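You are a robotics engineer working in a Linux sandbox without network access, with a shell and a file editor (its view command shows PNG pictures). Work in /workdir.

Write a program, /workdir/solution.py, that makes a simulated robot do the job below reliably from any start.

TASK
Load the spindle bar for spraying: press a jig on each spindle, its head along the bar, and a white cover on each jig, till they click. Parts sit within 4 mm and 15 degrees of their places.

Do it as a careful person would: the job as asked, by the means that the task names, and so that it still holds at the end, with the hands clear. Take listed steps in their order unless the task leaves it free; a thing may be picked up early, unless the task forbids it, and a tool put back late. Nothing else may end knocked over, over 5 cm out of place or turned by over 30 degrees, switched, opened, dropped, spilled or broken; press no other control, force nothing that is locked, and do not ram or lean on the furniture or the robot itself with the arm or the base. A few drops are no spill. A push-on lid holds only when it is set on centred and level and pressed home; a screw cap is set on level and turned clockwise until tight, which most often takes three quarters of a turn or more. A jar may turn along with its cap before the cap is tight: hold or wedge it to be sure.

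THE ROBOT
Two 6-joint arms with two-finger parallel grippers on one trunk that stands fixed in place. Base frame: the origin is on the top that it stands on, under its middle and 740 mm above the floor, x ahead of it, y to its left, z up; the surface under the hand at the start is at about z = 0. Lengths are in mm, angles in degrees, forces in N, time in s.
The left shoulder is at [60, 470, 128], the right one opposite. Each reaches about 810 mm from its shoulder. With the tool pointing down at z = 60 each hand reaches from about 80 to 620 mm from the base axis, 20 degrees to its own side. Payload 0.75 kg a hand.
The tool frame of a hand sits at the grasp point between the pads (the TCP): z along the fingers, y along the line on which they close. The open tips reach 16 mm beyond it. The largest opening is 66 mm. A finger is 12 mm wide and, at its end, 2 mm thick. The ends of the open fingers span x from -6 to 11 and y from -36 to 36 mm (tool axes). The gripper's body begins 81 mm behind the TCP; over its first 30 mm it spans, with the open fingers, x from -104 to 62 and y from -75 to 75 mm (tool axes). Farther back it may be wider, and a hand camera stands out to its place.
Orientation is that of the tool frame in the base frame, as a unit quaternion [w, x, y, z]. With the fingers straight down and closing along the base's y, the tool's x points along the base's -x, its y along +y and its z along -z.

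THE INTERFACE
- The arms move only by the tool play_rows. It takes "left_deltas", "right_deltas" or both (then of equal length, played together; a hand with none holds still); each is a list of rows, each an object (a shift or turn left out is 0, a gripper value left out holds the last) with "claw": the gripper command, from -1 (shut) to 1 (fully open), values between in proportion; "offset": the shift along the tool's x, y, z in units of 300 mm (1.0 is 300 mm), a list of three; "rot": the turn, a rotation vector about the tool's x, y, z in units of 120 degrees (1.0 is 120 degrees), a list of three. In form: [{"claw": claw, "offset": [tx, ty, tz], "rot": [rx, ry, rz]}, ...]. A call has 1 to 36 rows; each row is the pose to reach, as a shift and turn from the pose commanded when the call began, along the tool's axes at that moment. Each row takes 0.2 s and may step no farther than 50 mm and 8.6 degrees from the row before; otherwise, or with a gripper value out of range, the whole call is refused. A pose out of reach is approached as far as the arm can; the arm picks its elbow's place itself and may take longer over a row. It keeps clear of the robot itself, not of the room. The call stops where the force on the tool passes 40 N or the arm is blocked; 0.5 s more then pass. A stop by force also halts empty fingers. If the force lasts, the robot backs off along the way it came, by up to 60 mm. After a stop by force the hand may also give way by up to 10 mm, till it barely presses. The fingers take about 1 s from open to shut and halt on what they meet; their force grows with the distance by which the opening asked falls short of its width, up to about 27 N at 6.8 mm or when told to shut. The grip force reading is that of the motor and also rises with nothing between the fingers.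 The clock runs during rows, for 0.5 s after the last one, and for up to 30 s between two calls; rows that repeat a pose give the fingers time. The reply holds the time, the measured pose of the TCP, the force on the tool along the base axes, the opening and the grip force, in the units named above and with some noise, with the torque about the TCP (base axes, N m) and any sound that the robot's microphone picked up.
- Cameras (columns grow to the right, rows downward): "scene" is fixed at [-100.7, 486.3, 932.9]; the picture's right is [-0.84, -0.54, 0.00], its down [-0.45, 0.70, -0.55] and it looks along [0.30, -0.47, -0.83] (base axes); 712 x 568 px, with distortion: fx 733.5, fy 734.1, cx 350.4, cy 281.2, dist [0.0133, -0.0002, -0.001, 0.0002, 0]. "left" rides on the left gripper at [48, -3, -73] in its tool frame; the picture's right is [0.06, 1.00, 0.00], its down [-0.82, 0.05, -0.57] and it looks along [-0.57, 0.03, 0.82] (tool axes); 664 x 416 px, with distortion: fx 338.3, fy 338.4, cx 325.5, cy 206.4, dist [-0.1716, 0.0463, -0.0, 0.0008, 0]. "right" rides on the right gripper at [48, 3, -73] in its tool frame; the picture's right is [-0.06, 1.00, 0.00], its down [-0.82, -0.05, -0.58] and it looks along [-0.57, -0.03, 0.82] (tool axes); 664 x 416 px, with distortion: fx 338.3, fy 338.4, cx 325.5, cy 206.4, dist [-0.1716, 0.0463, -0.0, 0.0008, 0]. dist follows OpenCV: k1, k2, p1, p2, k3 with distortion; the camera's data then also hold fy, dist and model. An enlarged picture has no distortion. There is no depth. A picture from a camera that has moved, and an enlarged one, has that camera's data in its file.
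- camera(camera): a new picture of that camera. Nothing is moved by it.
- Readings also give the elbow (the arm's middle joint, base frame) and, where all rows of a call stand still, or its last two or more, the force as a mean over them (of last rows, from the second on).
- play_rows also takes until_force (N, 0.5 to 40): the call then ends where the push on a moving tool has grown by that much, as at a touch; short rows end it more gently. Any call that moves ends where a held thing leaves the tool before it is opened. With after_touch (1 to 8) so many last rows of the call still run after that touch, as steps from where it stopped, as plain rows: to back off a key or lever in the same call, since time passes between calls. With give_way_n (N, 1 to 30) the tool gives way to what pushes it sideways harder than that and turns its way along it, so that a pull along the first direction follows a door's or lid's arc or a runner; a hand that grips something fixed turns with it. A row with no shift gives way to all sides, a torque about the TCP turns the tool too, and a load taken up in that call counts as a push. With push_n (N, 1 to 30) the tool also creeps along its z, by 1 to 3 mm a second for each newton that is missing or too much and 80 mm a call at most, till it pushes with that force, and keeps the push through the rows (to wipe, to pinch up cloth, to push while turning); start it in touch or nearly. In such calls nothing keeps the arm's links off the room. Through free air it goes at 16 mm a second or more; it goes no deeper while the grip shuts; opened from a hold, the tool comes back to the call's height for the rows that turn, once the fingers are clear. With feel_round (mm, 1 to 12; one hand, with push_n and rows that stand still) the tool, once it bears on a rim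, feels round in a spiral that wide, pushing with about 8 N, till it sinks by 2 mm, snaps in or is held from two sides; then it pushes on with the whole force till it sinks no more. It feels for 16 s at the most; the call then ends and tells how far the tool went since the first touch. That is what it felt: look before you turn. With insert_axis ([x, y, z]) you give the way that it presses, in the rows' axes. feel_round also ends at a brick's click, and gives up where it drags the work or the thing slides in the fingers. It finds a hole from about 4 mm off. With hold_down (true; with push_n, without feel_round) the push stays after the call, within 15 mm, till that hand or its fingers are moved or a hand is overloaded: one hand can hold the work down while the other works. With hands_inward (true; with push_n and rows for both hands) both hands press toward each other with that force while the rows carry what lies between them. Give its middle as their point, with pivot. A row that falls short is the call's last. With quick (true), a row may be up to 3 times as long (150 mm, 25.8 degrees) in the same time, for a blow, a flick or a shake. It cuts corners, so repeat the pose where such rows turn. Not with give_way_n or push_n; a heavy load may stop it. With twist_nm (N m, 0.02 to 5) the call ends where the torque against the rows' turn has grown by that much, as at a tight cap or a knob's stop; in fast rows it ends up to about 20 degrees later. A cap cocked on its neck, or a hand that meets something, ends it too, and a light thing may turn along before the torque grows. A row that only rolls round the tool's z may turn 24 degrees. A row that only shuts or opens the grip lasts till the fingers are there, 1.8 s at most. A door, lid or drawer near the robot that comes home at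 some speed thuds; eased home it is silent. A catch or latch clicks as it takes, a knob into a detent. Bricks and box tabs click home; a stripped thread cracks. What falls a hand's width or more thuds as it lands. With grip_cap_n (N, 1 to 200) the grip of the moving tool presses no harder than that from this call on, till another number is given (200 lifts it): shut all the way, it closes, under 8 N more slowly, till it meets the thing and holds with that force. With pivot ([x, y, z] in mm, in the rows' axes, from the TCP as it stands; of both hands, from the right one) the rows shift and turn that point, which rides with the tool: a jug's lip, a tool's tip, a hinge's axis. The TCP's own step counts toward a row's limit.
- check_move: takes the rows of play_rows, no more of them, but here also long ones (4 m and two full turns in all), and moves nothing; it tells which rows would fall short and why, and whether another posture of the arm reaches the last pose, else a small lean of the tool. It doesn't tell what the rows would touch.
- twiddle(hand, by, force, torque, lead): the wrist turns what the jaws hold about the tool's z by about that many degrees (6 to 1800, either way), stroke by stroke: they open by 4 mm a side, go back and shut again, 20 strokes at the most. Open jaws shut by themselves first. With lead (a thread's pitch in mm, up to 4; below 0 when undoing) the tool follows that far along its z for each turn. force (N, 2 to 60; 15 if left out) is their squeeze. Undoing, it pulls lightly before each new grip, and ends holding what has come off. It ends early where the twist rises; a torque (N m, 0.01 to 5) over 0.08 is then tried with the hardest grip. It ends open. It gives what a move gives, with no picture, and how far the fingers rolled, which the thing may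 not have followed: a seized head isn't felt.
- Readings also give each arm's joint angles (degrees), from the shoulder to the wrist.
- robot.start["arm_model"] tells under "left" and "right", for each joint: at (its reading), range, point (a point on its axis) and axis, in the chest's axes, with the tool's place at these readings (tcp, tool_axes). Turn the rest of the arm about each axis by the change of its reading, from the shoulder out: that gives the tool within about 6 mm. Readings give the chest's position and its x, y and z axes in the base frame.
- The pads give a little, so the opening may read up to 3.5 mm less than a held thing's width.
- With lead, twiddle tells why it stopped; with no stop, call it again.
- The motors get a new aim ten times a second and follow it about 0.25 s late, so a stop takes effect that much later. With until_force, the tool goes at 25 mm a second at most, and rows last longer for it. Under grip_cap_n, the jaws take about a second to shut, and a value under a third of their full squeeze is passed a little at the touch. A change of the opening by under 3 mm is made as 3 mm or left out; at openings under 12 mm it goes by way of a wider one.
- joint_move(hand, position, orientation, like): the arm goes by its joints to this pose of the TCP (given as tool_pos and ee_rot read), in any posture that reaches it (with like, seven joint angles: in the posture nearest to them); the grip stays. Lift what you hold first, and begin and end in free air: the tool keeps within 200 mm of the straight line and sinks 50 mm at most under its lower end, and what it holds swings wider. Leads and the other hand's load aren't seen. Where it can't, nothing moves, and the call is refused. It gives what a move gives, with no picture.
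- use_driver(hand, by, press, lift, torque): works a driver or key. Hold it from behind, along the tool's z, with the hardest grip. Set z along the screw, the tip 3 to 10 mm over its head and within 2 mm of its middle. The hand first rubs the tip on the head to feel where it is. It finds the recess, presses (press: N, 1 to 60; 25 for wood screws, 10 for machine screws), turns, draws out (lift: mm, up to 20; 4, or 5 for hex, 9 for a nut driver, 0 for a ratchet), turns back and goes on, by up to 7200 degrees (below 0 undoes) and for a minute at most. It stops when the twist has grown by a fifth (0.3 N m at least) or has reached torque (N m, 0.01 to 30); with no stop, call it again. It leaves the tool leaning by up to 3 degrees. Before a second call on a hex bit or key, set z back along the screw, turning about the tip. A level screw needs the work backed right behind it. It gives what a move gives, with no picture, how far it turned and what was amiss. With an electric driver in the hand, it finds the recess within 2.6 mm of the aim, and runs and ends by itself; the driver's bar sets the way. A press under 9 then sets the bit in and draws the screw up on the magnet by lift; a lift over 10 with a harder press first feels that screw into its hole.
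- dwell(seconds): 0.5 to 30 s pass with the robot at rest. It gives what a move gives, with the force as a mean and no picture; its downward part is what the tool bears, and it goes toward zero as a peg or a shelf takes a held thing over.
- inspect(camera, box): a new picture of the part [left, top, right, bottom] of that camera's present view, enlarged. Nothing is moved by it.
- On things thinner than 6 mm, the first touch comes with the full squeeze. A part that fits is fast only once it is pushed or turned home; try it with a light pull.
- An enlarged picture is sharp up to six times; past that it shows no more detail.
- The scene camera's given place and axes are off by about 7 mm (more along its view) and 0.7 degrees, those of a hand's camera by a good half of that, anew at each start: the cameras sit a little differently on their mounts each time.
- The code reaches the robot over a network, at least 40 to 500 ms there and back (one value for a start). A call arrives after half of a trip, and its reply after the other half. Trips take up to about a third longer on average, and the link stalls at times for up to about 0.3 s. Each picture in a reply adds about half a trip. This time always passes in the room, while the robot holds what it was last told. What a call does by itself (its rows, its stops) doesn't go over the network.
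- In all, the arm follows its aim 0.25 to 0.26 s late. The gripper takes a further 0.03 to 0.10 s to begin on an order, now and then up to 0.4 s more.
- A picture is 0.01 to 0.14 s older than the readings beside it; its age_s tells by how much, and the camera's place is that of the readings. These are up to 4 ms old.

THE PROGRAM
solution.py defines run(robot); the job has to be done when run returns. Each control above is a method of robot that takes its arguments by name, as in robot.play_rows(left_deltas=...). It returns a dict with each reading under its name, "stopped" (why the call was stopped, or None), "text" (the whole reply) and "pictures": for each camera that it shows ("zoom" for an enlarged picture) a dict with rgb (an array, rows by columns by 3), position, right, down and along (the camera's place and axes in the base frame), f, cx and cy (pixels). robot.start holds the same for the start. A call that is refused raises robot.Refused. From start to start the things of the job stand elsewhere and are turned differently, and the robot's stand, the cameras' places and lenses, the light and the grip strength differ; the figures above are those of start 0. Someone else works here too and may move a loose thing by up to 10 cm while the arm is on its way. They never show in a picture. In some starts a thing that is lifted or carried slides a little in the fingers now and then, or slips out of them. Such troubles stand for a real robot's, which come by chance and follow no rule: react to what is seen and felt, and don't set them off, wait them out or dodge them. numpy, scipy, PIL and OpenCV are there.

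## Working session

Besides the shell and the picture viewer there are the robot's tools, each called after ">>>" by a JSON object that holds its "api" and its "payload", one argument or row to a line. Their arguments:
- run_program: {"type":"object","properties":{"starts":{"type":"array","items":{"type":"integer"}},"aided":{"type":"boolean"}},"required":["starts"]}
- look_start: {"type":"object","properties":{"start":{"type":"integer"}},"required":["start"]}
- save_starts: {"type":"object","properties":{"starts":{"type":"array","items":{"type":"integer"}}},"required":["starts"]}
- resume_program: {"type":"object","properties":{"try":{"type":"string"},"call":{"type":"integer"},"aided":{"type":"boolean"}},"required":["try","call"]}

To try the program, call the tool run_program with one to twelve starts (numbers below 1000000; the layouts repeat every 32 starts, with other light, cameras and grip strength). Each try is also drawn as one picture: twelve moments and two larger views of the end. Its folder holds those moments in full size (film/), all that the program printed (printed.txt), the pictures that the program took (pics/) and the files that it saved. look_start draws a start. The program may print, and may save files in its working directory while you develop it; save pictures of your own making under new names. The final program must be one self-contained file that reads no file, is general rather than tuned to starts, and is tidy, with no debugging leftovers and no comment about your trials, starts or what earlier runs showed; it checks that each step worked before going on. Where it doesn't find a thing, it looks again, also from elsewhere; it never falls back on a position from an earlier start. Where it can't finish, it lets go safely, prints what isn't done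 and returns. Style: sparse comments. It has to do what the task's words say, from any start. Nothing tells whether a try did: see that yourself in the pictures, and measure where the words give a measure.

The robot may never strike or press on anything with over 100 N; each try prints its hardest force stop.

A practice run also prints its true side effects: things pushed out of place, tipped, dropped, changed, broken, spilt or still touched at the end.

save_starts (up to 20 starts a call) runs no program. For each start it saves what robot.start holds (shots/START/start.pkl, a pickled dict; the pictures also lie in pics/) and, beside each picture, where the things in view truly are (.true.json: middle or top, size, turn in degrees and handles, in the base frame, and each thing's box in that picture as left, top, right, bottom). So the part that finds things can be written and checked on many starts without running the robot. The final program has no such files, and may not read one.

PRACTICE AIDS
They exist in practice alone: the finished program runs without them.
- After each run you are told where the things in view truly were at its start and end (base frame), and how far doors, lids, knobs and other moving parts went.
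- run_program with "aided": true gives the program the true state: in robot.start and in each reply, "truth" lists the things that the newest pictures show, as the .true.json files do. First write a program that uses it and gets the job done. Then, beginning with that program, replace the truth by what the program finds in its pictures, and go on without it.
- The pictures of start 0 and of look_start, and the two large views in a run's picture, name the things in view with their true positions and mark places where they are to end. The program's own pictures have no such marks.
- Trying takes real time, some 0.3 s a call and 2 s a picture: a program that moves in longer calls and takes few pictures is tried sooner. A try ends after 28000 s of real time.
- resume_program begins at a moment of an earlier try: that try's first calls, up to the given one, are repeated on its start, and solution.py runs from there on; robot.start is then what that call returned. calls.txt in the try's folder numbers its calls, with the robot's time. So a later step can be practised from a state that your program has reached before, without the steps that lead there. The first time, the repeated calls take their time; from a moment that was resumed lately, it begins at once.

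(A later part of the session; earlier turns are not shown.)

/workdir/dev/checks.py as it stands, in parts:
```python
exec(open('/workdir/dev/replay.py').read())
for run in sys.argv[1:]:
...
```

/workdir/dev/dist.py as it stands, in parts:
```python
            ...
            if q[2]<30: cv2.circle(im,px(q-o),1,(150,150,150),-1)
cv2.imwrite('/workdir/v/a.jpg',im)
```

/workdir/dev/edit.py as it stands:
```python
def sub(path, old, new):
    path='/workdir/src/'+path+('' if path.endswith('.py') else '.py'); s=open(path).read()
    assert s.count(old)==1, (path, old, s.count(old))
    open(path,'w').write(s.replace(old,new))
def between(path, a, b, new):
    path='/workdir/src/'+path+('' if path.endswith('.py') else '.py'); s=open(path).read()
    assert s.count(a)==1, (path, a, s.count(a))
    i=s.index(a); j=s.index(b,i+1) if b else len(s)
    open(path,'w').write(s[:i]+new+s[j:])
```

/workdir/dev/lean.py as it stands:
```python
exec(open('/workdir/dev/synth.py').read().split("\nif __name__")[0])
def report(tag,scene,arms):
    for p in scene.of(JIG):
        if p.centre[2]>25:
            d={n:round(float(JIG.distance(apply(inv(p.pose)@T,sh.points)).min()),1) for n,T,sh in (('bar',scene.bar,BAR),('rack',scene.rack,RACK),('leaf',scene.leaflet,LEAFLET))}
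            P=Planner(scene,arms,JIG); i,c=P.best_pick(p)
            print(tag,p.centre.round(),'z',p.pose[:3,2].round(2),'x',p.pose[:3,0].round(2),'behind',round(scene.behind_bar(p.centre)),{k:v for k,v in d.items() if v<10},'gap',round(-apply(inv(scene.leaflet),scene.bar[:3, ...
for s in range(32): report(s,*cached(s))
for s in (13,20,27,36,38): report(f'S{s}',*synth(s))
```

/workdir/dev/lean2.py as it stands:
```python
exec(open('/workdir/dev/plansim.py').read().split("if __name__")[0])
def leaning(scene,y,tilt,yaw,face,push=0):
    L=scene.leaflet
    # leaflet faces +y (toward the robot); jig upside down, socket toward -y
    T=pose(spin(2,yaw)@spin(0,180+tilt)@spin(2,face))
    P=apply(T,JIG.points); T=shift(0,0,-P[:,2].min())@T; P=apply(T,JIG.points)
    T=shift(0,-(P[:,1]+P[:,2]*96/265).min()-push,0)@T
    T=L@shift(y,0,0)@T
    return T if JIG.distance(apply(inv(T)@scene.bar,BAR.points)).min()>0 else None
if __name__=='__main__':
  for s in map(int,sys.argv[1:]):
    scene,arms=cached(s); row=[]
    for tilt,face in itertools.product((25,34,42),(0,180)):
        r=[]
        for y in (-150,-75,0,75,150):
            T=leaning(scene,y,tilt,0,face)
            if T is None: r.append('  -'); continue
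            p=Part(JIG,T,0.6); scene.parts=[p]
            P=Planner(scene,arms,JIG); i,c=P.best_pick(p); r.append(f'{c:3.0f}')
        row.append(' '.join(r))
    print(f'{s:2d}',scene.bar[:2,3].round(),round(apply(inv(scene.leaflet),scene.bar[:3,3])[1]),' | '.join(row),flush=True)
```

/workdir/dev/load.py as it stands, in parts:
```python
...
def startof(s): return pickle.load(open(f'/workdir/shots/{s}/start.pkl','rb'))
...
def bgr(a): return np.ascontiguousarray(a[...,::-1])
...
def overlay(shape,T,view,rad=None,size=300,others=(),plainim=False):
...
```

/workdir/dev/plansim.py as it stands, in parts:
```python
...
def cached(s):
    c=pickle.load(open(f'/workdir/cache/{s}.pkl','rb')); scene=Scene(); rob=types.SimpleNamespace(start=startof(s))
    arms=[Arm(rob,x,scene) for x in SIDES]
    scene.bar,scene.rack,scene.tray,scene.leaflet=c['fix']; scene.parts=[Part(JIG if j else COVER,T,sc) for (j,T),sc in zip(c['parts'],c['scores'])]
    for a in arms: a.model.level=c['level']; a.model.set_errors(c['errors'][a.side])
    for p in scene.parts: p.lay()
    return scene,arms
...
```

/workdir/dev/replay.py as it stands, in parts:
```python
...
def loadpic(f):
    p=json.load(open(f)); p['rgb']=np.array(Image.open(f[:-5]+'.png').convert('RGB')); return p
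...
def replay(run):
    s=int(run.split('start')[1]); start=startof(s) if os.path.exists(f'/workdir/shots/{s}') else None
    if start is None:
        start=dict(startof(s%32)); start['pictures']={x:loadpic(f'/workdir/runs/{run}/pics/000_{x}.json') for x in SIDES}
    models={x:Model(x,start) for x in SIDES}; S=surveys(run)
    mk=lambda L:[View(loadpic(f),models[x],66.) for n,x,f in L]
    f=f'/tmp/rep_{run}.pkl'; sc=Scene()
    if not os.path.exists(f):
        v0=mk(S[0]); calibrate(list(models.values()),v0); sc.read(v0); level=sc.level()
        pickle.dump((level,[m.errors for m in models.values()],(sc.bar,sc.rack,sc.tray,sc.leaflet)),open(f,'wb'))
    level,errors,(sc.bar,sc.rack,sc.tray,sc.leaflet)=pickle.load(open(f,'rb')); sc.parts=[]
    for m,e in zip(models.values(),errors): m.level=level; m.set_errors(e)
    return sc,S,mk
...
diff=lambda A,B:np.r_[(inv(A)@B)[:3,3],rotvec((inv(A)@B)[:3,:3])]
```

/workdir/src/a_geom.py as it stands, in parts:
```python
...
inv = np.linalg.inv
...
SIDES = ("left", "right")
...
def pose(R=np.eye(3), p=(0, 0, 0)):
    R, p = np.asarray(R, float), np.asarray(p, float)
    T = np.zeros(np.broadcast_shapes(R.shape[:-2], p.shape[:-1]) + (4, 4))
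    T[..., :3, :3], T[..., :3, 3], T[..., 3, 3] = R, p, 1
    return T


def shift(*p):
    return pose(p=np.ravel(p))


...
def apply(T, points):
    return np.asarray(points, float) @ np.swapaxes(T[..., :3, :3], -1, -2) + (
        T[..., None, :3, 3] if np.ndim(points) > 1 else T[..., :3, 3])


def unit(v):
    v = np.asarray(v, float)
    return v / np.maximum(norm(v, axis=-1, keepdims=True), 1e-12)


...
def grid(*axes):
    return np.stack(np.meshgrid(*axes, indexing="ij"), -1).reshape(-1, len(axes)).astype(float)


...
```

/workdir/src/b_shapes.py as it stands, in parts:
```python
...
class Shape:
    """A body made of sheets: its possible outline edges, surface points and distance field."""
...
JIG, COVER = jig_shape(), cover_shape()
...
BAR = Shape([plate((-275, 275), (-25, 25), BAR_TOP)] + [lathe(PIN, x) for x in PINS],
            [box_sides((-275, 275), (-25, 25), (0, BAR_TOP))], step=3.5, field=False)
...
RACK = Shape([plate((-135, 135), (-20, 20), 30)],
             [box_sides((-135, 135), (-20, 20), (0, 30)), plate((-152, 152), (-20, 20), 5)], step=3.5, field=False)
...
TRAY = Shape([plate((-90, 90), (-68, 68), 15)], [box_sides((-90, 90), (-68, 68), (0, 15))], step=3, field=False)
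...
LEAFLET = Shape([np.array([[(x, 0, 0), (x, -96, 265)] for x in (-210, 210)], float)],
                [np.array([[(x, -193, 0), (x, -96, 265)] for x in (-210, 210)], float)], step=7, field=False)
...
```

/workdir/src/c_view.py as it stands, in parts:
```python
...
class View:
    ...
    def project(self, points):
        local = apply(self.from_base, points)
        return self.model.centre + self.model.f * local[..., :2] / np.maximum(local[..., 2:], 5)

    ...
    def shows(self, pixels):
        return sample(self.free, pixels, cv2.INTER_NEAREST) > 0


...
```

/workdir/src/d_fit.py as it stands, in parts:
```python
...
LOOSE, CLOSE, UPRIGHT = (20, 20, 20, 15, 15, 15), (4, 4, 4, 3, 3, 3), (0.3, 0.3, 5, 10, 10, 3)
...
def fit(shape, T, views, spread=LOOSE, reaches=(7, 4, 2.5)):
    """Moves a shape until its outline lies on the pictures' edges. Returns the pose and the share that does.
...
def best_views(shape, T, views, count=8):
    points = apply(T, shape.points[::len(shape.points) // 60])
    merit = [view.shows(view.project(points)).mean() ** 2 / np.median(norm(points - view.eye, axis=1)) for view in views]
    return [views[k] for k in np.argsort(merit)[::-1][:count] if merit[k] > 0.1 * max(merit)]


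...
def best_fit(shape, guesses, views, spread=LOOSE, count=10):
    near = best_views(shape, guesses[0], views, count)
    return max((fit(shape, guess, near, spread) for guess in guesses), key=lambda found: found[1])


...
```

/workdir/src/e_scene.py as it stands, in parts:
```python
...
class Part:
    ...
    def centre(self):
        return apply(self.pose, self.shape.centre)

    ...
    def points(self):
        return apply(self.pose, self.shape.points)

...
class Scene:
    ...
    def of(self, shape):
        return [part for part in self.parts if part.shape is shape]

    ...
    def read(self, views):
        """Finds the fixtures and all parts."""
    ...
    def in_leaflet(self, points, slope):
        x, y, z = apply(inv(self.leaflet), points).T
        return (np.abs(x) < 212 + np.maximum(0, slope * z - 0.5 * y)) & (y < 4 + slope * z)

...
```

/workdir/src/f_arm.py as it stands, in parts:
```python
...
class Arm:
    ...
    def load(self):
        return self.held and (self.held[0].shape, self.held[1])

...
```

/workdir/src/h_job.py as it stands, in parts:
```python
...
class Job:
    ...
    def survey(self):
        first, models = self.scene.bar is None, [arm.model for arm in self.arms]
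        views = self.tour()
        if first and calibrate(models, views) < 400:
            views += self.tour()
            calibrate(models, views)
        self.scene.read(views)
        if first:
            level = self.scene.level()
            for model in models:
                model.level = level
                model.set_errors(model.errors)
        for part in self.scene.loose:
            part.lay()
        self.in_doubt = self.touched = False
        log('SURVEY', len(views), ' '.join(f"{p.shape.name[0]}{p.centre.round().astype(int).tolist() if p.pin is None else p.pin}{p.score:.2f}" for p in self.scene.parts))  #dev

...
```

```bash
cd /workdir && cat > dev/lean3.py <<'E'
exec(open('/workdir/dev/plansim.py').read().split("if __name__")[0])
for s in range(32):
    scene,arms=cached(s); L=scene.leaflet
    tr=[t for f in glob.glob(f'/workdir/shots/{s}/pics/*.true.json') for t in json.load(open(f))['things']]
    leaf=next((t for t in tr if t['name']=='leaflet'),None); tray=next((t for t in tr if 'blister' in t['name']),None)
    pen=[]
    for p in scene.parts:
        P=apply(inv(L),p.points); d=P[:,1]+P[:,2]*96/265; k=d.argmin()
        if d[k]<4 and abs(P[k,0])<212: pen.append((round(d[k],1),round(P[k,2])))
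    mid=apply(L,[0,-96.5,133])
    off=np.array([385 if scene.bar[0,3]<410 else 435, 0 if scene.bar[1,3]<25 else 50])-scene.bar[:2,3]
    print(s,pen,leaf and (np.round(mid[:2]+off-leaf['centre'][:2]),leaf['size'],leaf['yaw'],leaf.get('tilt'),round(np.degrees(np.arctan2(L[1,0],L[0,0])))))
E
python dev/lean3.py | cut -c1-200
```

```text
0 [] (array([1., 5.]), [420.0, 193.0, 265.0], -87.0, 0, 93)
1 [] (array([2., 8.]), [420.0, 193.0, 265.0], -92.0, 0, 88)
2 [(np.float64(-0.9), 16)] (array([ 1., -2.]), [420.0, 193.0, 265.0], -86.0, 0, 94)
3 [] (array([4., 1.]), [420.0, 193.0, 265.0], -90.0, 0, 90)
4 [(np.float64(-13.2), 13)] (array([-2.,  4.]), [420.0, 193.0, 265.0], -92.0, 0, 88)
5 [] (array([5., 1.]), [420.0, 193.0, 265.0], -96.0, 0, 84)
6 [] (array([-1.,  0.]), [420.0, 193.0, 265.0], -89.0, 0, 92)
7 [] (array([ 4., -5.]), [420.0, 193.0, 265.0], -90.0, 0, 90)
8 [] (array([1., 1.]), [420.0, 193.0, 265.0], -97.0, 0, 83)
9 [] (array([ 5., -1.]), [420.0, 193.0, 265.0], -96.0, 0, 84)
10 [] (array([2., 0.]), [420.0, 193.0, 265.0], -85.0, 0, 95)
11 [(np.float64(-11.0), 83)] (array([ 2., -3.]), [420.0, 193.0, 265.0], -87.0, 0, 93)
12 [] (array([-1., -1.]), [420.0, 193.0, 265.0], -85.0, 0, 95)
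13 [] None
14 [] (array([0., 0.]), [420.0, 193.0, 265.0], -92.0, 0, 88)
15 [] (array([ 3., -0.]), [420.0, 193.0, 265.0], -95.0, 0, 85)
16 [] (array([-0.,  1.]), [420.0, 193.0, 265.0], -92.0, 0, 88)
17 [] (array([5., 4.]), [420.0, 193.0, 265.0], -97.0, 0, 83)
18 [] (array([0., 8.]), [420.0, 193.0, 265.0], -84.0, 0, 96)
19 [] (array([3., 1.]), [420.0, 193.0, 265.0], -88.0, 0, 93)
20 [] (array([1., 1.]), [420.0, 193.0, 265.0], -91.0, 0, 89)
21 [] None
22 [] (array([ 3., 13.]), [420.0, 193.0, 265.0], -94.0, 0, 92)
23 [(np.float64(-8.1), 85)] (array([ 7., 33.]), [420.0, 193.0, 265.0], -96.0, 0, 83)
24 [] (array([-2.,  1.]), [420.0, 193.0, 265.0], -95.0, 0, 86)
25 [] (array([ 1., -3.]), [420.0, 193.0, 265.0], -85.0, 0, 94)
26 [] (array([ 4., -3.]), [420.0, 193.0, 265.0], -88.0, 0, 93)
27 [] (array([2., 4.]), [420.0, 193.0, 265.0], -95.0, 0, 84)
28 [(np.float64(-8.1), 44)] (array([2., 4.]), [420.0, 193.0, 265.0], -89.0, 0, 90)
29 [] (array([1., 2.]), [420.0, 193.0, 265.0], -89.0, 0, 91)
30 [] (array([ 2., -4.]), [420.0, 193.0, 265.0], -87.0, 0, 94)
31 [] (array([4., 0.]), [420.0, 193.0, 265.0], -91.0, 0, 89)
```

```bash
cd /workdir && cat > dev/lean4.py <<'E'
exec(open('/workdir/dev/replay.py').read())
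sc,S,mk=replay('035_start107')
vs=mk(S[0]); sc.read(vs)
L=sc.leaflet
j=max(sc.of(JIG),key=lambda p:p.centre[0]); print(j.centre,j.score)
ims=[]
for x in (-210,210):
    P=apply(L,[[x,-96*z/265,z] for z in range(0,200,5)])
    good=sorted(vs,key=lambda v:-v.shows(v.project(P)).sum()*abs(unit(v.eye-P[10])@L[:3,0]))[:2]
    for v in good:
        im=bgr(v.rgb).copy()
        for p in v.project(P): cv2.circle(im,(int(p[0]),int(p[1])),1,(0,0,255),-1)
        c=v.project(P[14]).astype(int); c=np.clip(c,[100,100],[700,380])
        ims.append(cv2.resize(im[c[1]-100:c[1]+100,c[0]-100:c[0]+100],(375,375),interpolation=cv2.INTER_CUBIC))
near=best_views(JIG,j.pose,vs,4)
ims2=[overlay(JIG,j.pose,v,rad=80,size=375) for v in near]
cv2.imwrite('/workdir/v/a.jpg',np.vstack([np.hstack(ims),np.hstack(ims2)]))
E
python dev/lean4.py
```

```text
[ 453.61 -125.31   42.28] 0.673618189309908
```

View /workdir/v/a.jpg

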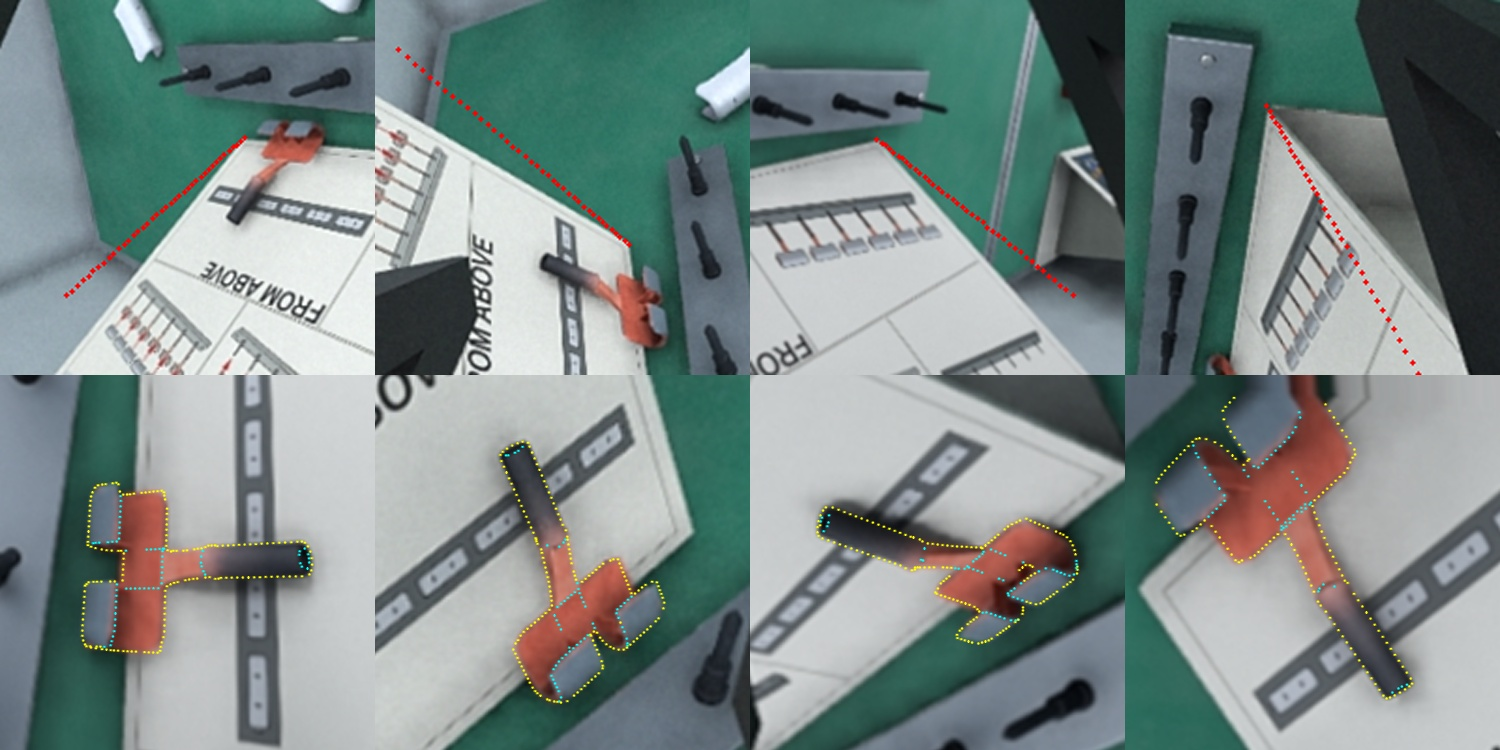

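```bash
cd /workdir && cat > dev/lean5.py <<'E'
exec(open('/workdir/dev/replay.py').read())
for run in sys.argv[1:]:
    sc,S,mk=replay(run)
    vs=mk(S[0])
    res=[]
    for ang in range(18,42,2):
        t=np.tan(np.radians(ang))
        sh=Shape([np.array([[(x, 0, 0), (x, -t*220, 220)] for x in (-210, 210)], float)], step=7, field=False)
        T,s=best_fit(sh,[sc.leaflet@shift(0,y,0) for y in (-5,0,5)],vs,UPRIGHT,14)
        res.append((ang,round(s,2),diff(sc.leaflet,T)[[0,1,5]].round(0).tolist()))
    print(run,[r[:2] for r in res],max(res,key=lambda r:r[1]))
E
export OMP_NUM_THREADS=1; echo 035_start107 033_start117 033_start119 036_start143 | xargs -P2 -n2 python dev/lean5.py
```

```text
035_start107 [(18, 0.37), (20, 0.37), (22, 0.36), (24, 0.37), (26, 0.57), (28, 0.59), (30, 0.58), (32, 0.57), (34, 0.42), (36, 0.45), (38, 0.47), (40, 0.4)] (28, 0.59, [-1.0, 1.0, -0.0])
033_start117 [(18, 0.34), (20, 0.35), (22, 0.34), (24, 0.35), (26, 0.38), (28, 0.46), (30, 0.48), (32, 0.46), (34, 0.42), (36, 0.5), (38, 0.49), (40, 0.49)] (36, 0.5, [2.0, 2.0, -0.0])
033_start119 [(18, 0.28), (20, 0.26), (22, 0.27), (24, 0.27), (26, 0.29), (28, 0.29), (30, 0.27), (32, 0.25), (34, 0.34), (36, 0.36), (38, 0.36), (40, 0.36)] (36, 0.36, [0.0, 2.0, 0.0])
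036_start143 [(18, 0.3), (20, 0.31), (22, 0.32), (24, 0.32), (26, 0.38), (28, 0.47), (30, 0.46), (32, 0.43), (34, 0.4), (36, 0.47), (38, 0.41), (40, 0.44)] (28, 0.47, [0.0, -1.0, -0.0])
```

```bash
cd /workdir && cat > dev/lean6.py <<'E'
exec(open('/workdir/dev/replay.py').read())
run='035_start107'
sc,S,mk=replay(run)
vs=mk(S[0]); L=sc.leaflet
ims=[]
for x in (-210,210):
    lines=[apply(L,[[x,-np.tan(np.radians(a))*z,z] for z in range(0,266,6)]) for a in (20,29,36)]+[apply(L,[[x,-y,0] for y in range(0,194,6)])]
    P=lines[1]
    good=sorted(vs,key=lambda v:-v.shows(v.project(P)).sum()*abs(unit(v.eye-P[10])@L[:3,0])**.5)[:2]
    for v in good:
        im=cv2.resize(bgr(v.rgb),None,fx=1.5,fy=1.5,interpolation=cv2.INTER_CUBIC)
        for Q,col in zip(lines,((0,0,255),(0,255,0),(255,0,0),(0,255,255))):
            for p in v.project(Q)*1.5: cv2.circle(im,(int(p[0]),int(p[1])),1,col,-1)
        c=(v.project(P[16])*1.5).astype(int); c=np.clip(c,[187,187],[1012,532])
        ims.append(im[c[1]-187:c[1]+188,c[0]-187:c[0]+188])
sc_im=cv2.imread(f'/workdir/runs/{run}/pics/000_scene.png')[:375,:600]
cv2.imwrite('/workdir/v/a.jpg',np.vstack([np.hstack(ims),np.hstack([sc_im,np.zeros((375,900,3),np.uint8)])]))
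E
python dev/lean6.py
```

```text
(no output)
```

View /workdir/v/a.jpg

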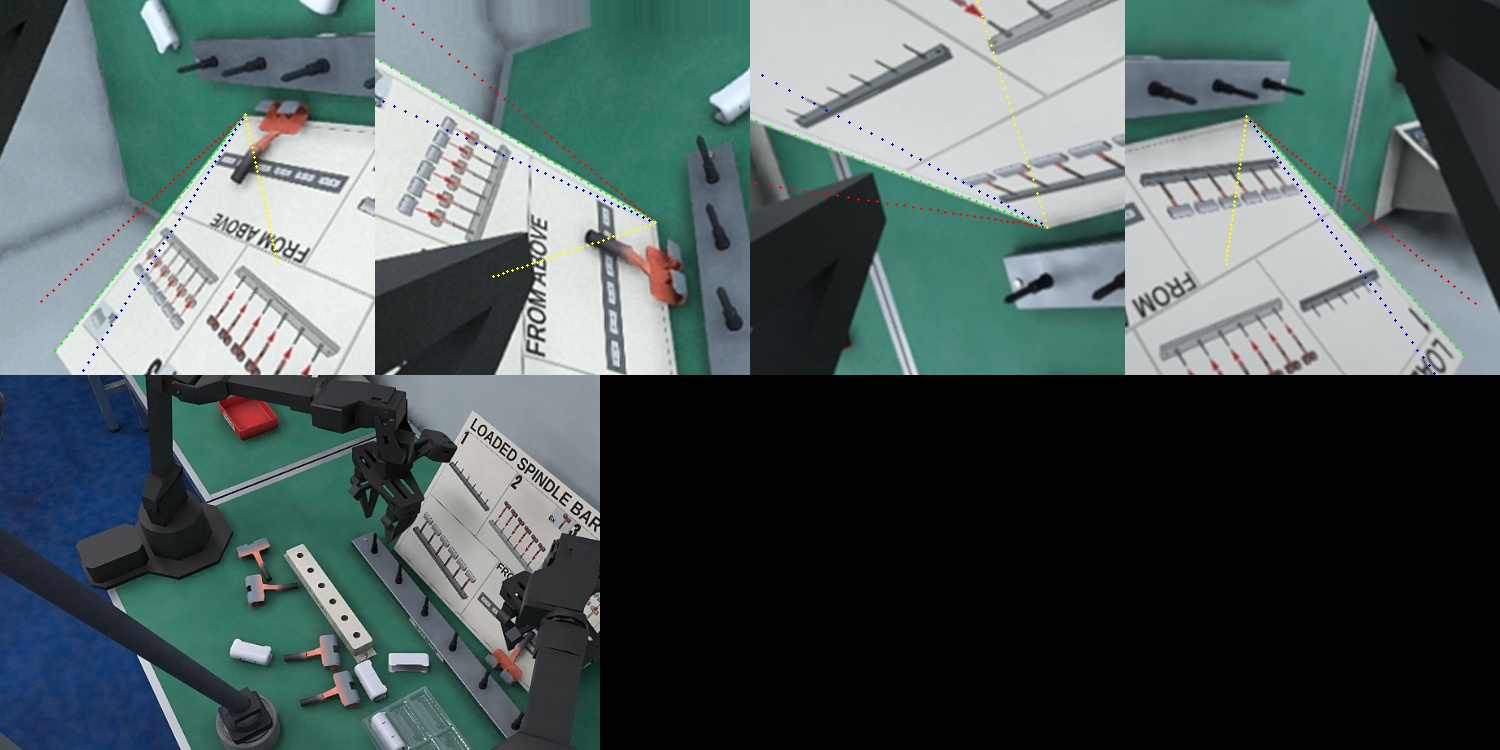

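```bash
cd /workdir && cat > dev/leafeval.py <<'E'
exec(open('/workdir/dev/replay.py').read())
tag=sys.argv[1]
for run in sys.argv[2:]:
    s=int(run.split('start')[1])%32
    sc,S,mk=replay(run); fix=sc.bar; sc=Scene(); vs=mk(S[0]); t=time.time(); sc.read(vs); L=sc.leaflet
    tr=[t for f in glob.glob(f'/workdir/shots/{s}/pics/*.true.json') for t in json.load(open(f))['things']]
    leaf=next((t for t in tr if t['name']=='leaflet'),None)
    mid=apply(L,[0,-96.5,133]); off=np.array([385 if sc.bar[0,3]<410 else 435, 0 if sc.bar[1,3]<25 else 50])-sc.bar[:2,3]
    yaw=lambda T:np.degrees(np.arctan(-T[0,0]/T[1,0]))
    err=leaf and (np.round(mid[:2]+off-leaf['centre'][:2]).astype(int).tolist(),int(round(yaw(L)-yaw(sc.bar)-leaf['yaw']-90)))
    print(f'{s:2d}',tag,err,round(fit(LEAFLET,L,best_views(LEAFLET,L,vs,14),UPRIGHT)[1],2),len(sc.of(JIG)),len(sc.of(COVER)),' '.join(f'{p.score:.2f}' for p in sorted(sc.of(JIG),key=lambda p:p.score)[:3]),flush=True)
E
export OMP_NUM_THREADS=1 OPENBLAS_NUM_THREADS=1; ls -d runs/03[2-6]_start* | xargs -n1 basename > /tmp/runs.txt; cat /tmp/runs.txt | xargs -P2 -n3 python dev/leafeval.py old > /tmp/leaf_old.txt 2>&1
python - <<'E'
import sys; sys.path.insert(0,'/workdir/dev')
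from edit import sub
sub('b_shapes','(x, 0, 0), (x, -96, 265)','(x, 0, 0), (x, -141, 265)')
sub('b_shapes','(x, -193, 0), (x, -96, 265)','(x, -193, 0), (x, -141, 265)')
sub('e_scene','''            tent = (LEAFLET.points - LEAFLET.centre) * [1.04, 1.03, 1.02] + LEAFLET.centre
''','''            tent = LEAFLET.points * [1.04, 0.88, 1.02] + [0, 2, 0]      # with a margin that grows toward its top
''')
sub('e_scene','self.in_leaflet(points, -0.3)','self.in_leaflet(points, -0.45)')
E
cat /tmp/runs.txt | xargs -P2 -n3 python dev/leafeval.py new > /tmp/leaf_new.txt 2>&1; paste <(sort -n /tmp/leaf_old.txt) <(sort -n /tmp/leaf_new.txt)
```

```text
Still running in the background as job /tmp/bash_jobs.1000/e017f3f68b0a (pid 11566).
```

```bash
wc -l /tmp/leaf_*.txt; sort -n /tmp/synth.txt | tail -19 | grep -v '^[0-9]* [0-9]*  [0-9]*s'; sleep 420; paste <(sort -n /tmp/leaf_old.txt) <(sort -n /tmp/leaf_new.txt)
```

```text
29 /tmp/leaf_old.txt
62 18 Cs:41(2) 82s
63 21 Cs:41(5) 106s
73 5 J2:63(0) J1:64(1) STUCK[('J', [503, -72, 44])] 24s
77 19 J4:15(11) 51s
 0 old ([4, 4], 0) 0.35 3 6 0.37 0.39 0.40	 0 new ([2, -2], 0) 0.42 3 6 0.37 0.39 0.40
 1 old ([3, 6], 0) 0.31 2 4 0.35 0.39	 1 new ([4, 1], -1) 0.36 2 4 0.35 0.39
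 2 old ([1, 6], 0) 0.39 6 6 0.45 0.45 0.46	 3 new ([4, 1], 0) 0.64 6 6 0.38 0.39 0.41
 3 old ([3, -2], 0) 0.39 6 6 0.38 0.39 0.41	 6 new ([1, 7], 0) 0.41 5 6 0.37 0.37 0.37
 5 old ([4, -2], 0) 0.34 5 6 0.34 0.39 0.42	 7 new ([5, 0], 0) 0.64 6 6 0.47 0.47 0.51
 6 old ([2, 12], 0) 0.36 5 6 0.37 0.37 0.37	 8 new ([6, 7], 0) 0.64 6 6 0.61 0.61 0.64
 7 old ([3, 2], 0) 0.34 6 6 0.47 0.47 0.51	 9 new ([2, 1], 1) 0.46 6 5 0.35 0.38 0.40
 8 old ([1, 2], 0) 0.51 6 6 0.61 0.61 0.64	10 new ([1, -1], 0) 0.34 2 0 0.37 0.44
 9 old ([3, 2], 1) 0.3 6 5 0.35 0.38 0.40	16 new ([3, 0], 0) 0.54 5 6 0.35 0.36 0.37
10 old ([-1, -1], 0) 0.24 2 0 0.37 0.44	21 new None 0.56 6 6 0.36 0.46 0.47
11 old ([0, 0], 0) 0.44 6 6 0.59 0.59 0.62	22 new ([3, -39], 1) 0.22 4 2 0.37 0.40 0.41
12 old ([3, 0], 0) 0.36 6 6 0.42 0.49 0.51	23 new ([9, 65], 0) 0.41 6 6 0.58 0.59 0.63
13 old None 0.43 4 6 0.35 0.36 0.39	31 new ([5, -1], 0) 0.7 6 6 0.35 0.40 0.48
14 old ([-1, 0], 1) 0.42 6 6 0.37 0.41 0.44	
15 old ([-1, -1], 0) 0.43 6 6 0.42 0.43 0.43	
16 old ([-1, 1], 0) 0.41 5 6 0.35 0.36 0.37	
17 old ([3, 6], 0) 0.38 6 6 0.52 0.53 0.53	
18 old ([0, -1], 0) 0.36 3 6 0.36 0.38 0.45	
19 old ([0, 1], 0) 0.37 5 6 0.39 0.39 0.44	
20 old ([0, 6], 0) 0.3 0 2 	
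21 old None 0.42 6 6 0.36 0.46 0.47	
22 old ([1, -43], 1) 0.21 4 2 0.37 0.40 0.41	
23 old ([7, 62], 0) 0.38 6 6 0.45 0.58 0.59	
24 old ([-1, 0], 0) 0.44 6 6 0.48 0.49 0.51	
26 old ([4, -5], 1) 0.45 6 6 0.48 0.53 0.54	
27 old ([0, -2], 0) 0.41 6 6 0.50 0.52 0.54	
28 old ([3, -19], 0) 0.26 5 6 0.39 0.40 0.46	
29 old ([0, 2], 0) 0.43 6 6 0.42 0.45 0.45	
30 old ([1, -1], 1) 0.36 6 6 0.43 0.47 0.58	
31 old ([-1, 1], 0) 0.4 6 6 0.35 0.40 0.48	
```

```bash
cd /workdir && for r in runs/03[2-5]_start*; do echo -n "$(basename $r) "; grep -m1 -o 'SURVEY.*' $r/log.txt | grep -oE '[jc]\[[^]]*\]0\.[0-9]+' | sed -E 's/\[[^]]*\]0//' | tr '\n' ' '; echo; done; python - <<'E'
import json,pickle
print({k:v for k,v in json.load(open('/workdir/runs/032_start106/pics/000_left.json')).items() if k!='rgb'})
s=pickle.load(open('/workdir/shots/10/start.pkl','rb')); print({k:v for k,v in s['pictures']['left'].items() if k!='rgb'})
E
```

```text
032_start102 j.72 j.70 j.67 j.63 j.59 j.55 c.88 c.85 c.80 c.78 c.75 c.67 
032_start105 j.69 j.68 j.67 j.65 j.65 j.64 c.85 c.85 c.82 c.80 c.80 c.66 
032_start106 j.73 j.71 j.71 j.70 j.65 j.56 c.87 c.85 c.85 c.82 c.81 c.77 
032_start112 j.64 j.61 j.59 j.59 j.51 j.51 c.84 c.82 c.79 c.71 c.65 c.62 
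032_start118 j.69 j.67 j.65 j.64 j.62 j.60 c.88 c.85 c.84 c.80 c.78 c.77 
032_start127 j.71 j.71 j.68 j.67 j.66 j.60 c.87 c.86 c.83 c.82 c.81 c.67 
033_start103 j.65 j.65 j.63 j.62 j.60 j.57 c.85 c.84 c.84 c.83 c.83 c.80 
033_start117 j.73 j.69 j.69 j.68 j.68 j.60 c.86 c.83 c.83 c.82 c.82 c.63 
033_start119 j.70 j.70 j.70 j.67 j.67 j.66 c.88 c.87 c.87 c.86 c.84 c.72 
033_start96 j.65 j.60 j.59 j.58 j.57 j.56 c.84 c.83 c.80 c.79 c.75 c.58 
033_start97 j.70 j.70 j.68 j.66 j.65 j.54 c.89 c.89 c.88 c.88 c.69 c.64 
033_start99 j.67 j.66 j.66 j.65 j.65 j.60 c.84 c.82 c.79 c.76 c.73 c.68 
034_start104 j.73 j.73 j.69 j.68 j.67 j.65 c.90 c.87 c.87 c.87 c.86 c.86 
034_start108 j.69 j.68 j.67 j.66 j.63 j.62 c.86 c.80 c.80 c.80 c.65 c.60 
034_start113 j.72 j.71 j.71 j.70 j.70 j.67 c.89 c.88 c.88 c.86 c.86 c.85 
034_start115 j.73 j.70 j.69 j.68 j.66 j.66 c.89 c.88 c.87 c.87 c.85 c.80 
034_start120 j.73 j.71 j.71 j.70 j.69 j.66 c.89 c.89 c.84 c.83 c.83 c.67 
034_start122 j.62 j.60 j.58 j.57 j.55 j.50 c.88 c.80 c.79 c.78 c.69 c.63 
035_start107 j.67 j.67 j.64 j.64 j.62 j.61 c.88 c.85 c.83 c.82 c.80 c.64 
035_start123 j.76 j.76 j.75 j.72 j.72 j.72 c.93 c.90 c.90 c.89 c.88 c.70 
035_start124 j.71 j.68 j.68 j.66 j.66 j.64 c.85 c.83 c.82 c.80 c.78 c.65 
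035_start125 j.64 j.64 j.62 j.62 j.60 j.58 c.88 c.83 c.82 c.65 c.62 c.62 
035_start126 j.74 j.72 j.71 j.69 j.68 j.67 c.91 c.89 c.87 c.86 c.85 c.72 
035_start98 j.70 j.66 j.65 j.63 j.59 j.56 c.85 c.84 c.83 c.80 c.65 c.63 
{'position': [230.0, 310.2, 406.1], 'right': [-0.059, 0.9982, 0.0104], 'down': [0.8228, 0.0428, 0.5667], 'along': [0.5652, 0.042, -0.8239], 'f': 338.3, 'cx': 325.5, 'cy': 206.4, 'fy': 338.4, 'dist': [-0.1716, 0.0463, -0.0, 0.0008, 0], 'model': 'radial', 'age_s': 0.038}
{'position': array([265. , 402.2, 338.9]), 'right': array([-0.0612,  0.9981,  0.0055]), 'down': array([0.8242, 0.0474, 0.5644]), 'along': array([ 0.563 ,  0.0391, -0.8256]), 'f': 338.3, 'cx': 325.5, 'cy': 206.4, 'fy': 338.4, 'dist': array([-0.1716,  0.0463, -0.    ,  0.0008,  0.    ]), 'model': 'radial', 'age_s': 0.024}
```

```bash
cd /workdir && kill -- -$(cat /tmp/bash_jobs.1000/e017f3f68b0a/pid) 2>/dev/null; python - <<'E'
s=open('/workdir/dev/replay.py').read()
s=s.replace("""start=dict(startof(s%32)); start['pictures']={x:loadpic(f'/workdir/runs/{run}/pics/000_{x}.json') for x in SIDES}""","start=startof(s%32)")
open('/workdir/dev/replay.py','w').write(s)
E
rm -f /tmp/rep_03[2-6]*; grep -n "141\|0.88\|-0.45" src/*.py; export OMP_NUM_THREADS=1 OPENBLAS_NUM_THREADS=1; cat /tmp/runs.txt | xargs -P2 -n3 python dev/leafeval.py new > /tmp/leaf_new.txt 2>&1; sort -n /tmp/leaf_new.txt
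```

```text
src/b_shapes.py:125:LEAFLET = Shape([np.array([[(x, 0, 0), (x, -141, 265)] for x in (-210, 210)], float)],
src/b_shapes.py:126:                [np.array([[(x, -193, 0), (x, -141, 265)] for x in (-210, 210)], float)], step=7, field=False)
src/e_scene.py:91:            tent = LEAFLET.points * [1.04, 0.88, 1.02] + [0, 2, 0]      # with a margin that grows toward its top
src/e_scene.py:146:        volume.erase(ORANGE, lambda points: self.in_leaflet(points, -0.45))
Still running in the background as job /tmp/bash_jobs.1000/8757deb926cb (pid 12130).
```

```bash
cd /workdir; sort -n /tmp/leaf_new.txt | paste - -; export OMP_NUM_THREADS=1; sed -i 's#96/265#141/265#g' dev/lean2.py dev/lean3.py; sed -i 's/(25,34,42)/(28,35,45)/' dev/lean2.py; python dev/lean3.py | grep float | cut -c1-60;  (echo 11 23 13; echo 3 26 31) | xargs -P2 -L1 python dev/lean2.py; python dev/lean.py | grep leaf | cut -c1-220
```

```text
 0 new ([4, -1], 0) 0.81 6 6 0.56 0.57 0.58	 1 new ([5, 0], 0) 0.89 6 6 0.54 0.65 0.65
 2 new ([4, -2], 0) 0.84 6 6 0.58 0.59 0.62	 3 new ([4, 1], 0) 0.81 6 6 0.61 0.65 0.66
 5 new ([4, 0], 0) 0.81 6 6 0.58 0.58 0.63	 6 new ([4, 0], 0) 0.79 6 6 0.53 0.59 0.63
 7 new ([5, 0], 0) 0.73 6 6 0.56 0.60 0.63	 8 new ([5, -2], 0) 0.86 6 6 0.65 0.66 0.69
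 9 new ([4, -1], 1) 0.87 6 6 0.65 0.65 0.66	10 new ([4, 0], 0) 0.9 6 6 0.57 0.67 0.70
11 new ([4, -2], 0) 0.83 6 6 0.61 0.62 0.63	12 new ([4, 0], 0) 0.8 6 6 0.61 0.63 0.65
13 new None 0.84 6 6 0.61 0.62 0.62	14 new ([4, -1], 1) 0.82 6 6 0.58 0.59 0.61
15 new ([3, 0], 0) 0.87 6 6 0.60 0.65 0.67	16 new ([4, 0], 0) 0.81 6 6 0.50 0.51 0.59
17 new ([4, 0], 0) 0.86 6 6 0.67 0.71 0.71	18 new ([4, 1], 0) 0.82 6 6 0.64 0.66 0.68
19 new ([4, 1], 0) 0.82 6 6 0.65 0.66 0.68	20 new ([3, 0], 0) 0.84 6 6 0.58 0.63 0.63
21 new None 0.82 6 6 0.61 0.69 0.69	22 new ([5, 85], 0) 0.47 6 6 0.62 0.62 0.63
23 new ([6, 28], 0) 0.48 6 6 0.66 0.67 0.67	24 new ([4, 0], 0) 0.88 6 6 0.66 0.69 0.70
26 new ([4, 1], 0) 0.72 6 6 0.48 0.54 0.56	27 new ([4, -3], 0) 0.87 6 6 0.72 0.72 0.72
28 new ([5, -1], 0) 0.84 6 6 0.66 0.66 0.67	29 new ([4, 0], 0) 0.85 6 6 0.59 0.60 0.62
30 new ([5, 1], 0) 0.86 6 6 0.66 0.67 0.69	31 new ([4, -1], 0) 0.85 6 6 0.59 0.65 0.66
2 [(np.float64(1.6), 13)] (array([ 1., -2.]), [420.0, 193.0,
4 [(np.float64(-11.1), 11)] (array([-2.,  4.]), [420.0, 193.
11 [(np.float64(2.9), 81)] (array([ 2., -3.]), [420.0, 193.0
28 [(np.float64(-0.6), 44)] (array([2., 4.]), [420.0, 193.0,
11 [381.  -5.] 58  12  10  13  12  10 |   7   7   8   8   8 |  16  10  14  13   - |   6   6   7   6   - |   -   -   -   -   - |   -   -   -   -   -
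 3 [387.   2.] 86  12  10  12  13  10 |   8   7   7   7   7 |  16  10  14  14  11 |   6   6   7   7   6 |   5   4   5   4   4 |   3   3   3   3   3
23 [436.  49.] 52   -  11  13  12  11 |   -   7   8   8   8 |   -   -  14  14  11 |   -   -   7   7   7 |   -   -   -   -   4 |   -   -   -   -   4
26 [437.  51.] 75  12  10  13  14  11 |   8   7   7   8   7 |  16  10  14  14  11 |   7   6   7   7   7 |   3   5   4   4   4 |   3   3   3   4   3
13 [438.  53.] 69  13  11  13  12  10 |   7   7   7   7   7 |  16  11  14  13  11 |   7   7   7   6   6 |   4   5   4   -   - |   3   4   3   -   -
31 [391.  -4.] 51  12  10  13  12  10 |   8   8   8   8   7 |  16  10  14  13  11 |   6   6   7   6   6 |   -   -   -   -   - |   -   -   -   -   -
2 [430. 199.  31.] z [ 0.98 -0.1  -0.16] x [-0.09 -1.    0.04] behind 0 {'bar': 0.0, 'leaf': 1.0} gap -47 pick 0.4 ('left', 'tip[ 0  6 29] a[0.  0.9 0.5] x[ 0.   0.5 -0.9]')
4 [411. 169.  51.] z [ 0.43  0.06 -0.9 ] x [ 0.49 -0.85  0.18] behind 26 {'bar': 0.0, 'leaf': 0.0} gap -49 pick 0.2 ('left', 'tip[ 0  5 31] a[0.  0.7 0.7] x[ 0.   0.7 -0.7]')
11 [ 453. -126.   44.] z [-0.56 -0.03 -0.83] x [-0.05  1.    0.  ] behind 74 {'leaf': 2.0} gap -63 pick 6.4 ('right', 'tip[ 0  2 33] a[0.  0.9 0.5] x[ 0.   0.5 -0.9]')
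21 [459. 157.  43.] z [-0.59 -0.02 -0.81] x [-0.02  1.   -0.  ] behind 78 {'leaf': 0.0} gap -66 pick 7.0 ('left', 'tip[-1  1 33] a[-0.6  0.6  0.5] x[-0.4  0.4 -0.9]')
23 [494.  20.  44.] z [-0.52  0.05 -0.85] x [ 0.09  1.   -0.  ] behind 58 {'bar': 0.0, 'leaf': 4.0} gap -49 pick 5.2 ('left', 'tip[ 0  3 33] a[0.  1.  0.3] x[ 0.   0.3 -1. ]')
28 [472. 170.  28.] z [0.47 0.88 0.11] x [-0.65  0.43 -0.63] behind 34 {'bar': 0.0, 'leaf': 1.0} gap -56 pick 5.4 ('left', 'tip[ 2 -3 25] a[ 0.5 -0.8 -0.3] x[-0.1  0.2 -1. ]')
S13 [516. 212.  43.] z [-0.59 -0.02 -0.81] x [-0.02  1.   -0.  ] behind 79 {'leaf': 0.0} gap -58 pick inf None
S20 [ 511. -115.   44.] z [-0.56 -0.03 -0.83] x [-0.05  1.    0.  ] behind 72 {'leaf': 0.0} gap -48 pick inf None
S27 [507. -78.  44.] z [-0.56 -0.03 -0.83] x [-0.05  1.    0.  ] behind 74 {'leaf': 1.0} gap -36 pick inf None
S36 [464. 155.  43.] z [-0.59 -0.02 -0.81] x [-0.02  1.   -0.  ] behind 79 {'leaf': 0.0} gap -48 pick inf None
S38 [509. -69.  44.] z [-0.56 -0.03 -0.83] x [-0.05  1.    0.  ] behind 72 {'leaf': 0.0} gap -49 pick inf None
```

```bash
cd /workdir && python - <<'E'
import sys; sys.path.insert(0,'/workdir/dev')
from edit import sub
sub('e_scene','''            tent = LEAFLET.points * [1.04, 0.88, 1.02] + [0, 2, 0]      # with a margin that grows toward its top
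            points += [apply(self.bar, BAR.points), apply(self.rack, RACK.points), apply(self.tray, TRAY.points), apply(self.leaflet, tent)]
''','''            points += [apply(self.bar, BAR.points), apply(self.rack, RACK.points), apply(self.tray, TRAY.points), apply(self.leaflet, TENT)]
''')
sub('e_scene','''WORK_LOW, WORK_HIGH =''','''# The leaflet, with a margin that grows toward its top.
TENT = LEAFLET.points * [1.04, 1, 1] + np.outer(2 + (LEAFLET.points[:, 2] / 60) ** 2, [0, 1, 0.5])
WORK_LOW, WORK_HIGH =''')
sub('e_scene','''        self.leaflet = best_fit(LEAFLET, [T @ shift(0, y, 0) for y in (0, 7, 14)], views, UPRIGHT, 14)[0]
''','''        T, score = best_fit(LEAFLET, [T @ shift(0, y, 0) for y in (0, 7, 14)], views, UPRIGHT, 14)
        if score < 0.7:
            T = best_fit(LEAFLET, T @ pose(p=grid(range(-144, 145, 12), [0], [0])), views, UPRIGHT, 14)[0]
        self.leaflet = T
''')
E
export OMP_NUM_THREADS=1 OPENBLAS_NUM_THREADS=1; echo 032_start118 033_start119 | xargs -P2 -n1 python dev/leafeval.py new; (echo 11 23; echo 3 26) | xargs -P2 -L1 python dev/lean2.py; python dev/synth.py v 37 | tail -8 | cut -c1-200
```

```text
22 new ([3, 2], 0) 0.78 6 6 0.62 0.62 0.63
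23 new ([4, -1], 0) 0.79 6 6 0.66 0.67 0.67
11 [381.  -5.] 58   5   5   5   5   5 |   5   5   5   5   5 |   9   8  10   9   - |   6   5   6   5   - |   -   -   -   -   - |   -   -   -   -   -
 3 [387.   2.] 86   5   5   5   5   5 |   5   5   5   5   5 |   9   8   9  10   9 |   6   5   5   6   5 |   3   3   3   2   2 |   3   3   3   2   2
23 [436.  49.] 52   -   5   5   5   5 |   -   5   5   5   5 |   -   -   9   9   9 |   -   -   6   6   6 |   -   -   -   -   3 |   -   -   -   -   3
26 [437.  51.] 75   5   5   5   5   5 |   5   5   5   5   5 |  10   8  10  11   9 |   6   6   6   6   6 |   2   3   3   3   2 |   2   3   3   3   2
37 C 24.2 r [ 360. -320.   36.] -> 1 2.7 pick 0.0 tip[-3  0 -4] a[-0.5  0.  -0.9] x[-0.9  0.   0.5] 2.4s []
37 C 28.8 r [ 212. -356.   12.] -> (array([ 360., -360.]), np.float64(0.0)) 9.7 pick 0.0 tip[4 7 1] a[ 0.5  0.9 -0. ] x[ 0.9 -0.5  0. ] 2.8s []
37 C 24.2 r [ 360. -360.   36.] -> 2 2.6 pick 0.0 tip[ 3  0 -4] a[ 0.5  0.  -0.9] x[0.9 0.  0.5] 2.6s []
37 C 28.8 r [ 159. -329.   12.] -> (array([ 360., -360.]), np.float64(0.0)) 10.0 pick 0.0 tip[-4 -8  1] a[-0.5 -0.9 -0. ] x[-0.9  0.5  0. ] 2.6s []
37 C 24.2 r [ 360. -360.   36.] -> 0 2.7 pick 0.0 tip[-3  0 -4] a[-0.5  0.  -0.9] x[-0.9  0.   0.5] 2.1s []
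37 C 28.8 r [100. -70.  12.] -> (array([120.,  80.]), np.float64(0.0)) 12.0 pick 1.1 tip[-10   9   1] a[ 0.3  1.  -0. ] x[ 1.  -0.3  0. ] 1.6s []
37 C 24.2 l [120.  80.  36.] -> 4 2.3 pick 0.0 tip[ 5  0 -3] a[ 0.7  0.  -0.7] x[0.7 0.  0.7] 1.0s []
37 15 STUCK[('C', [200, -121, 19]), ('C', [232, -128, 19])] 37s
```

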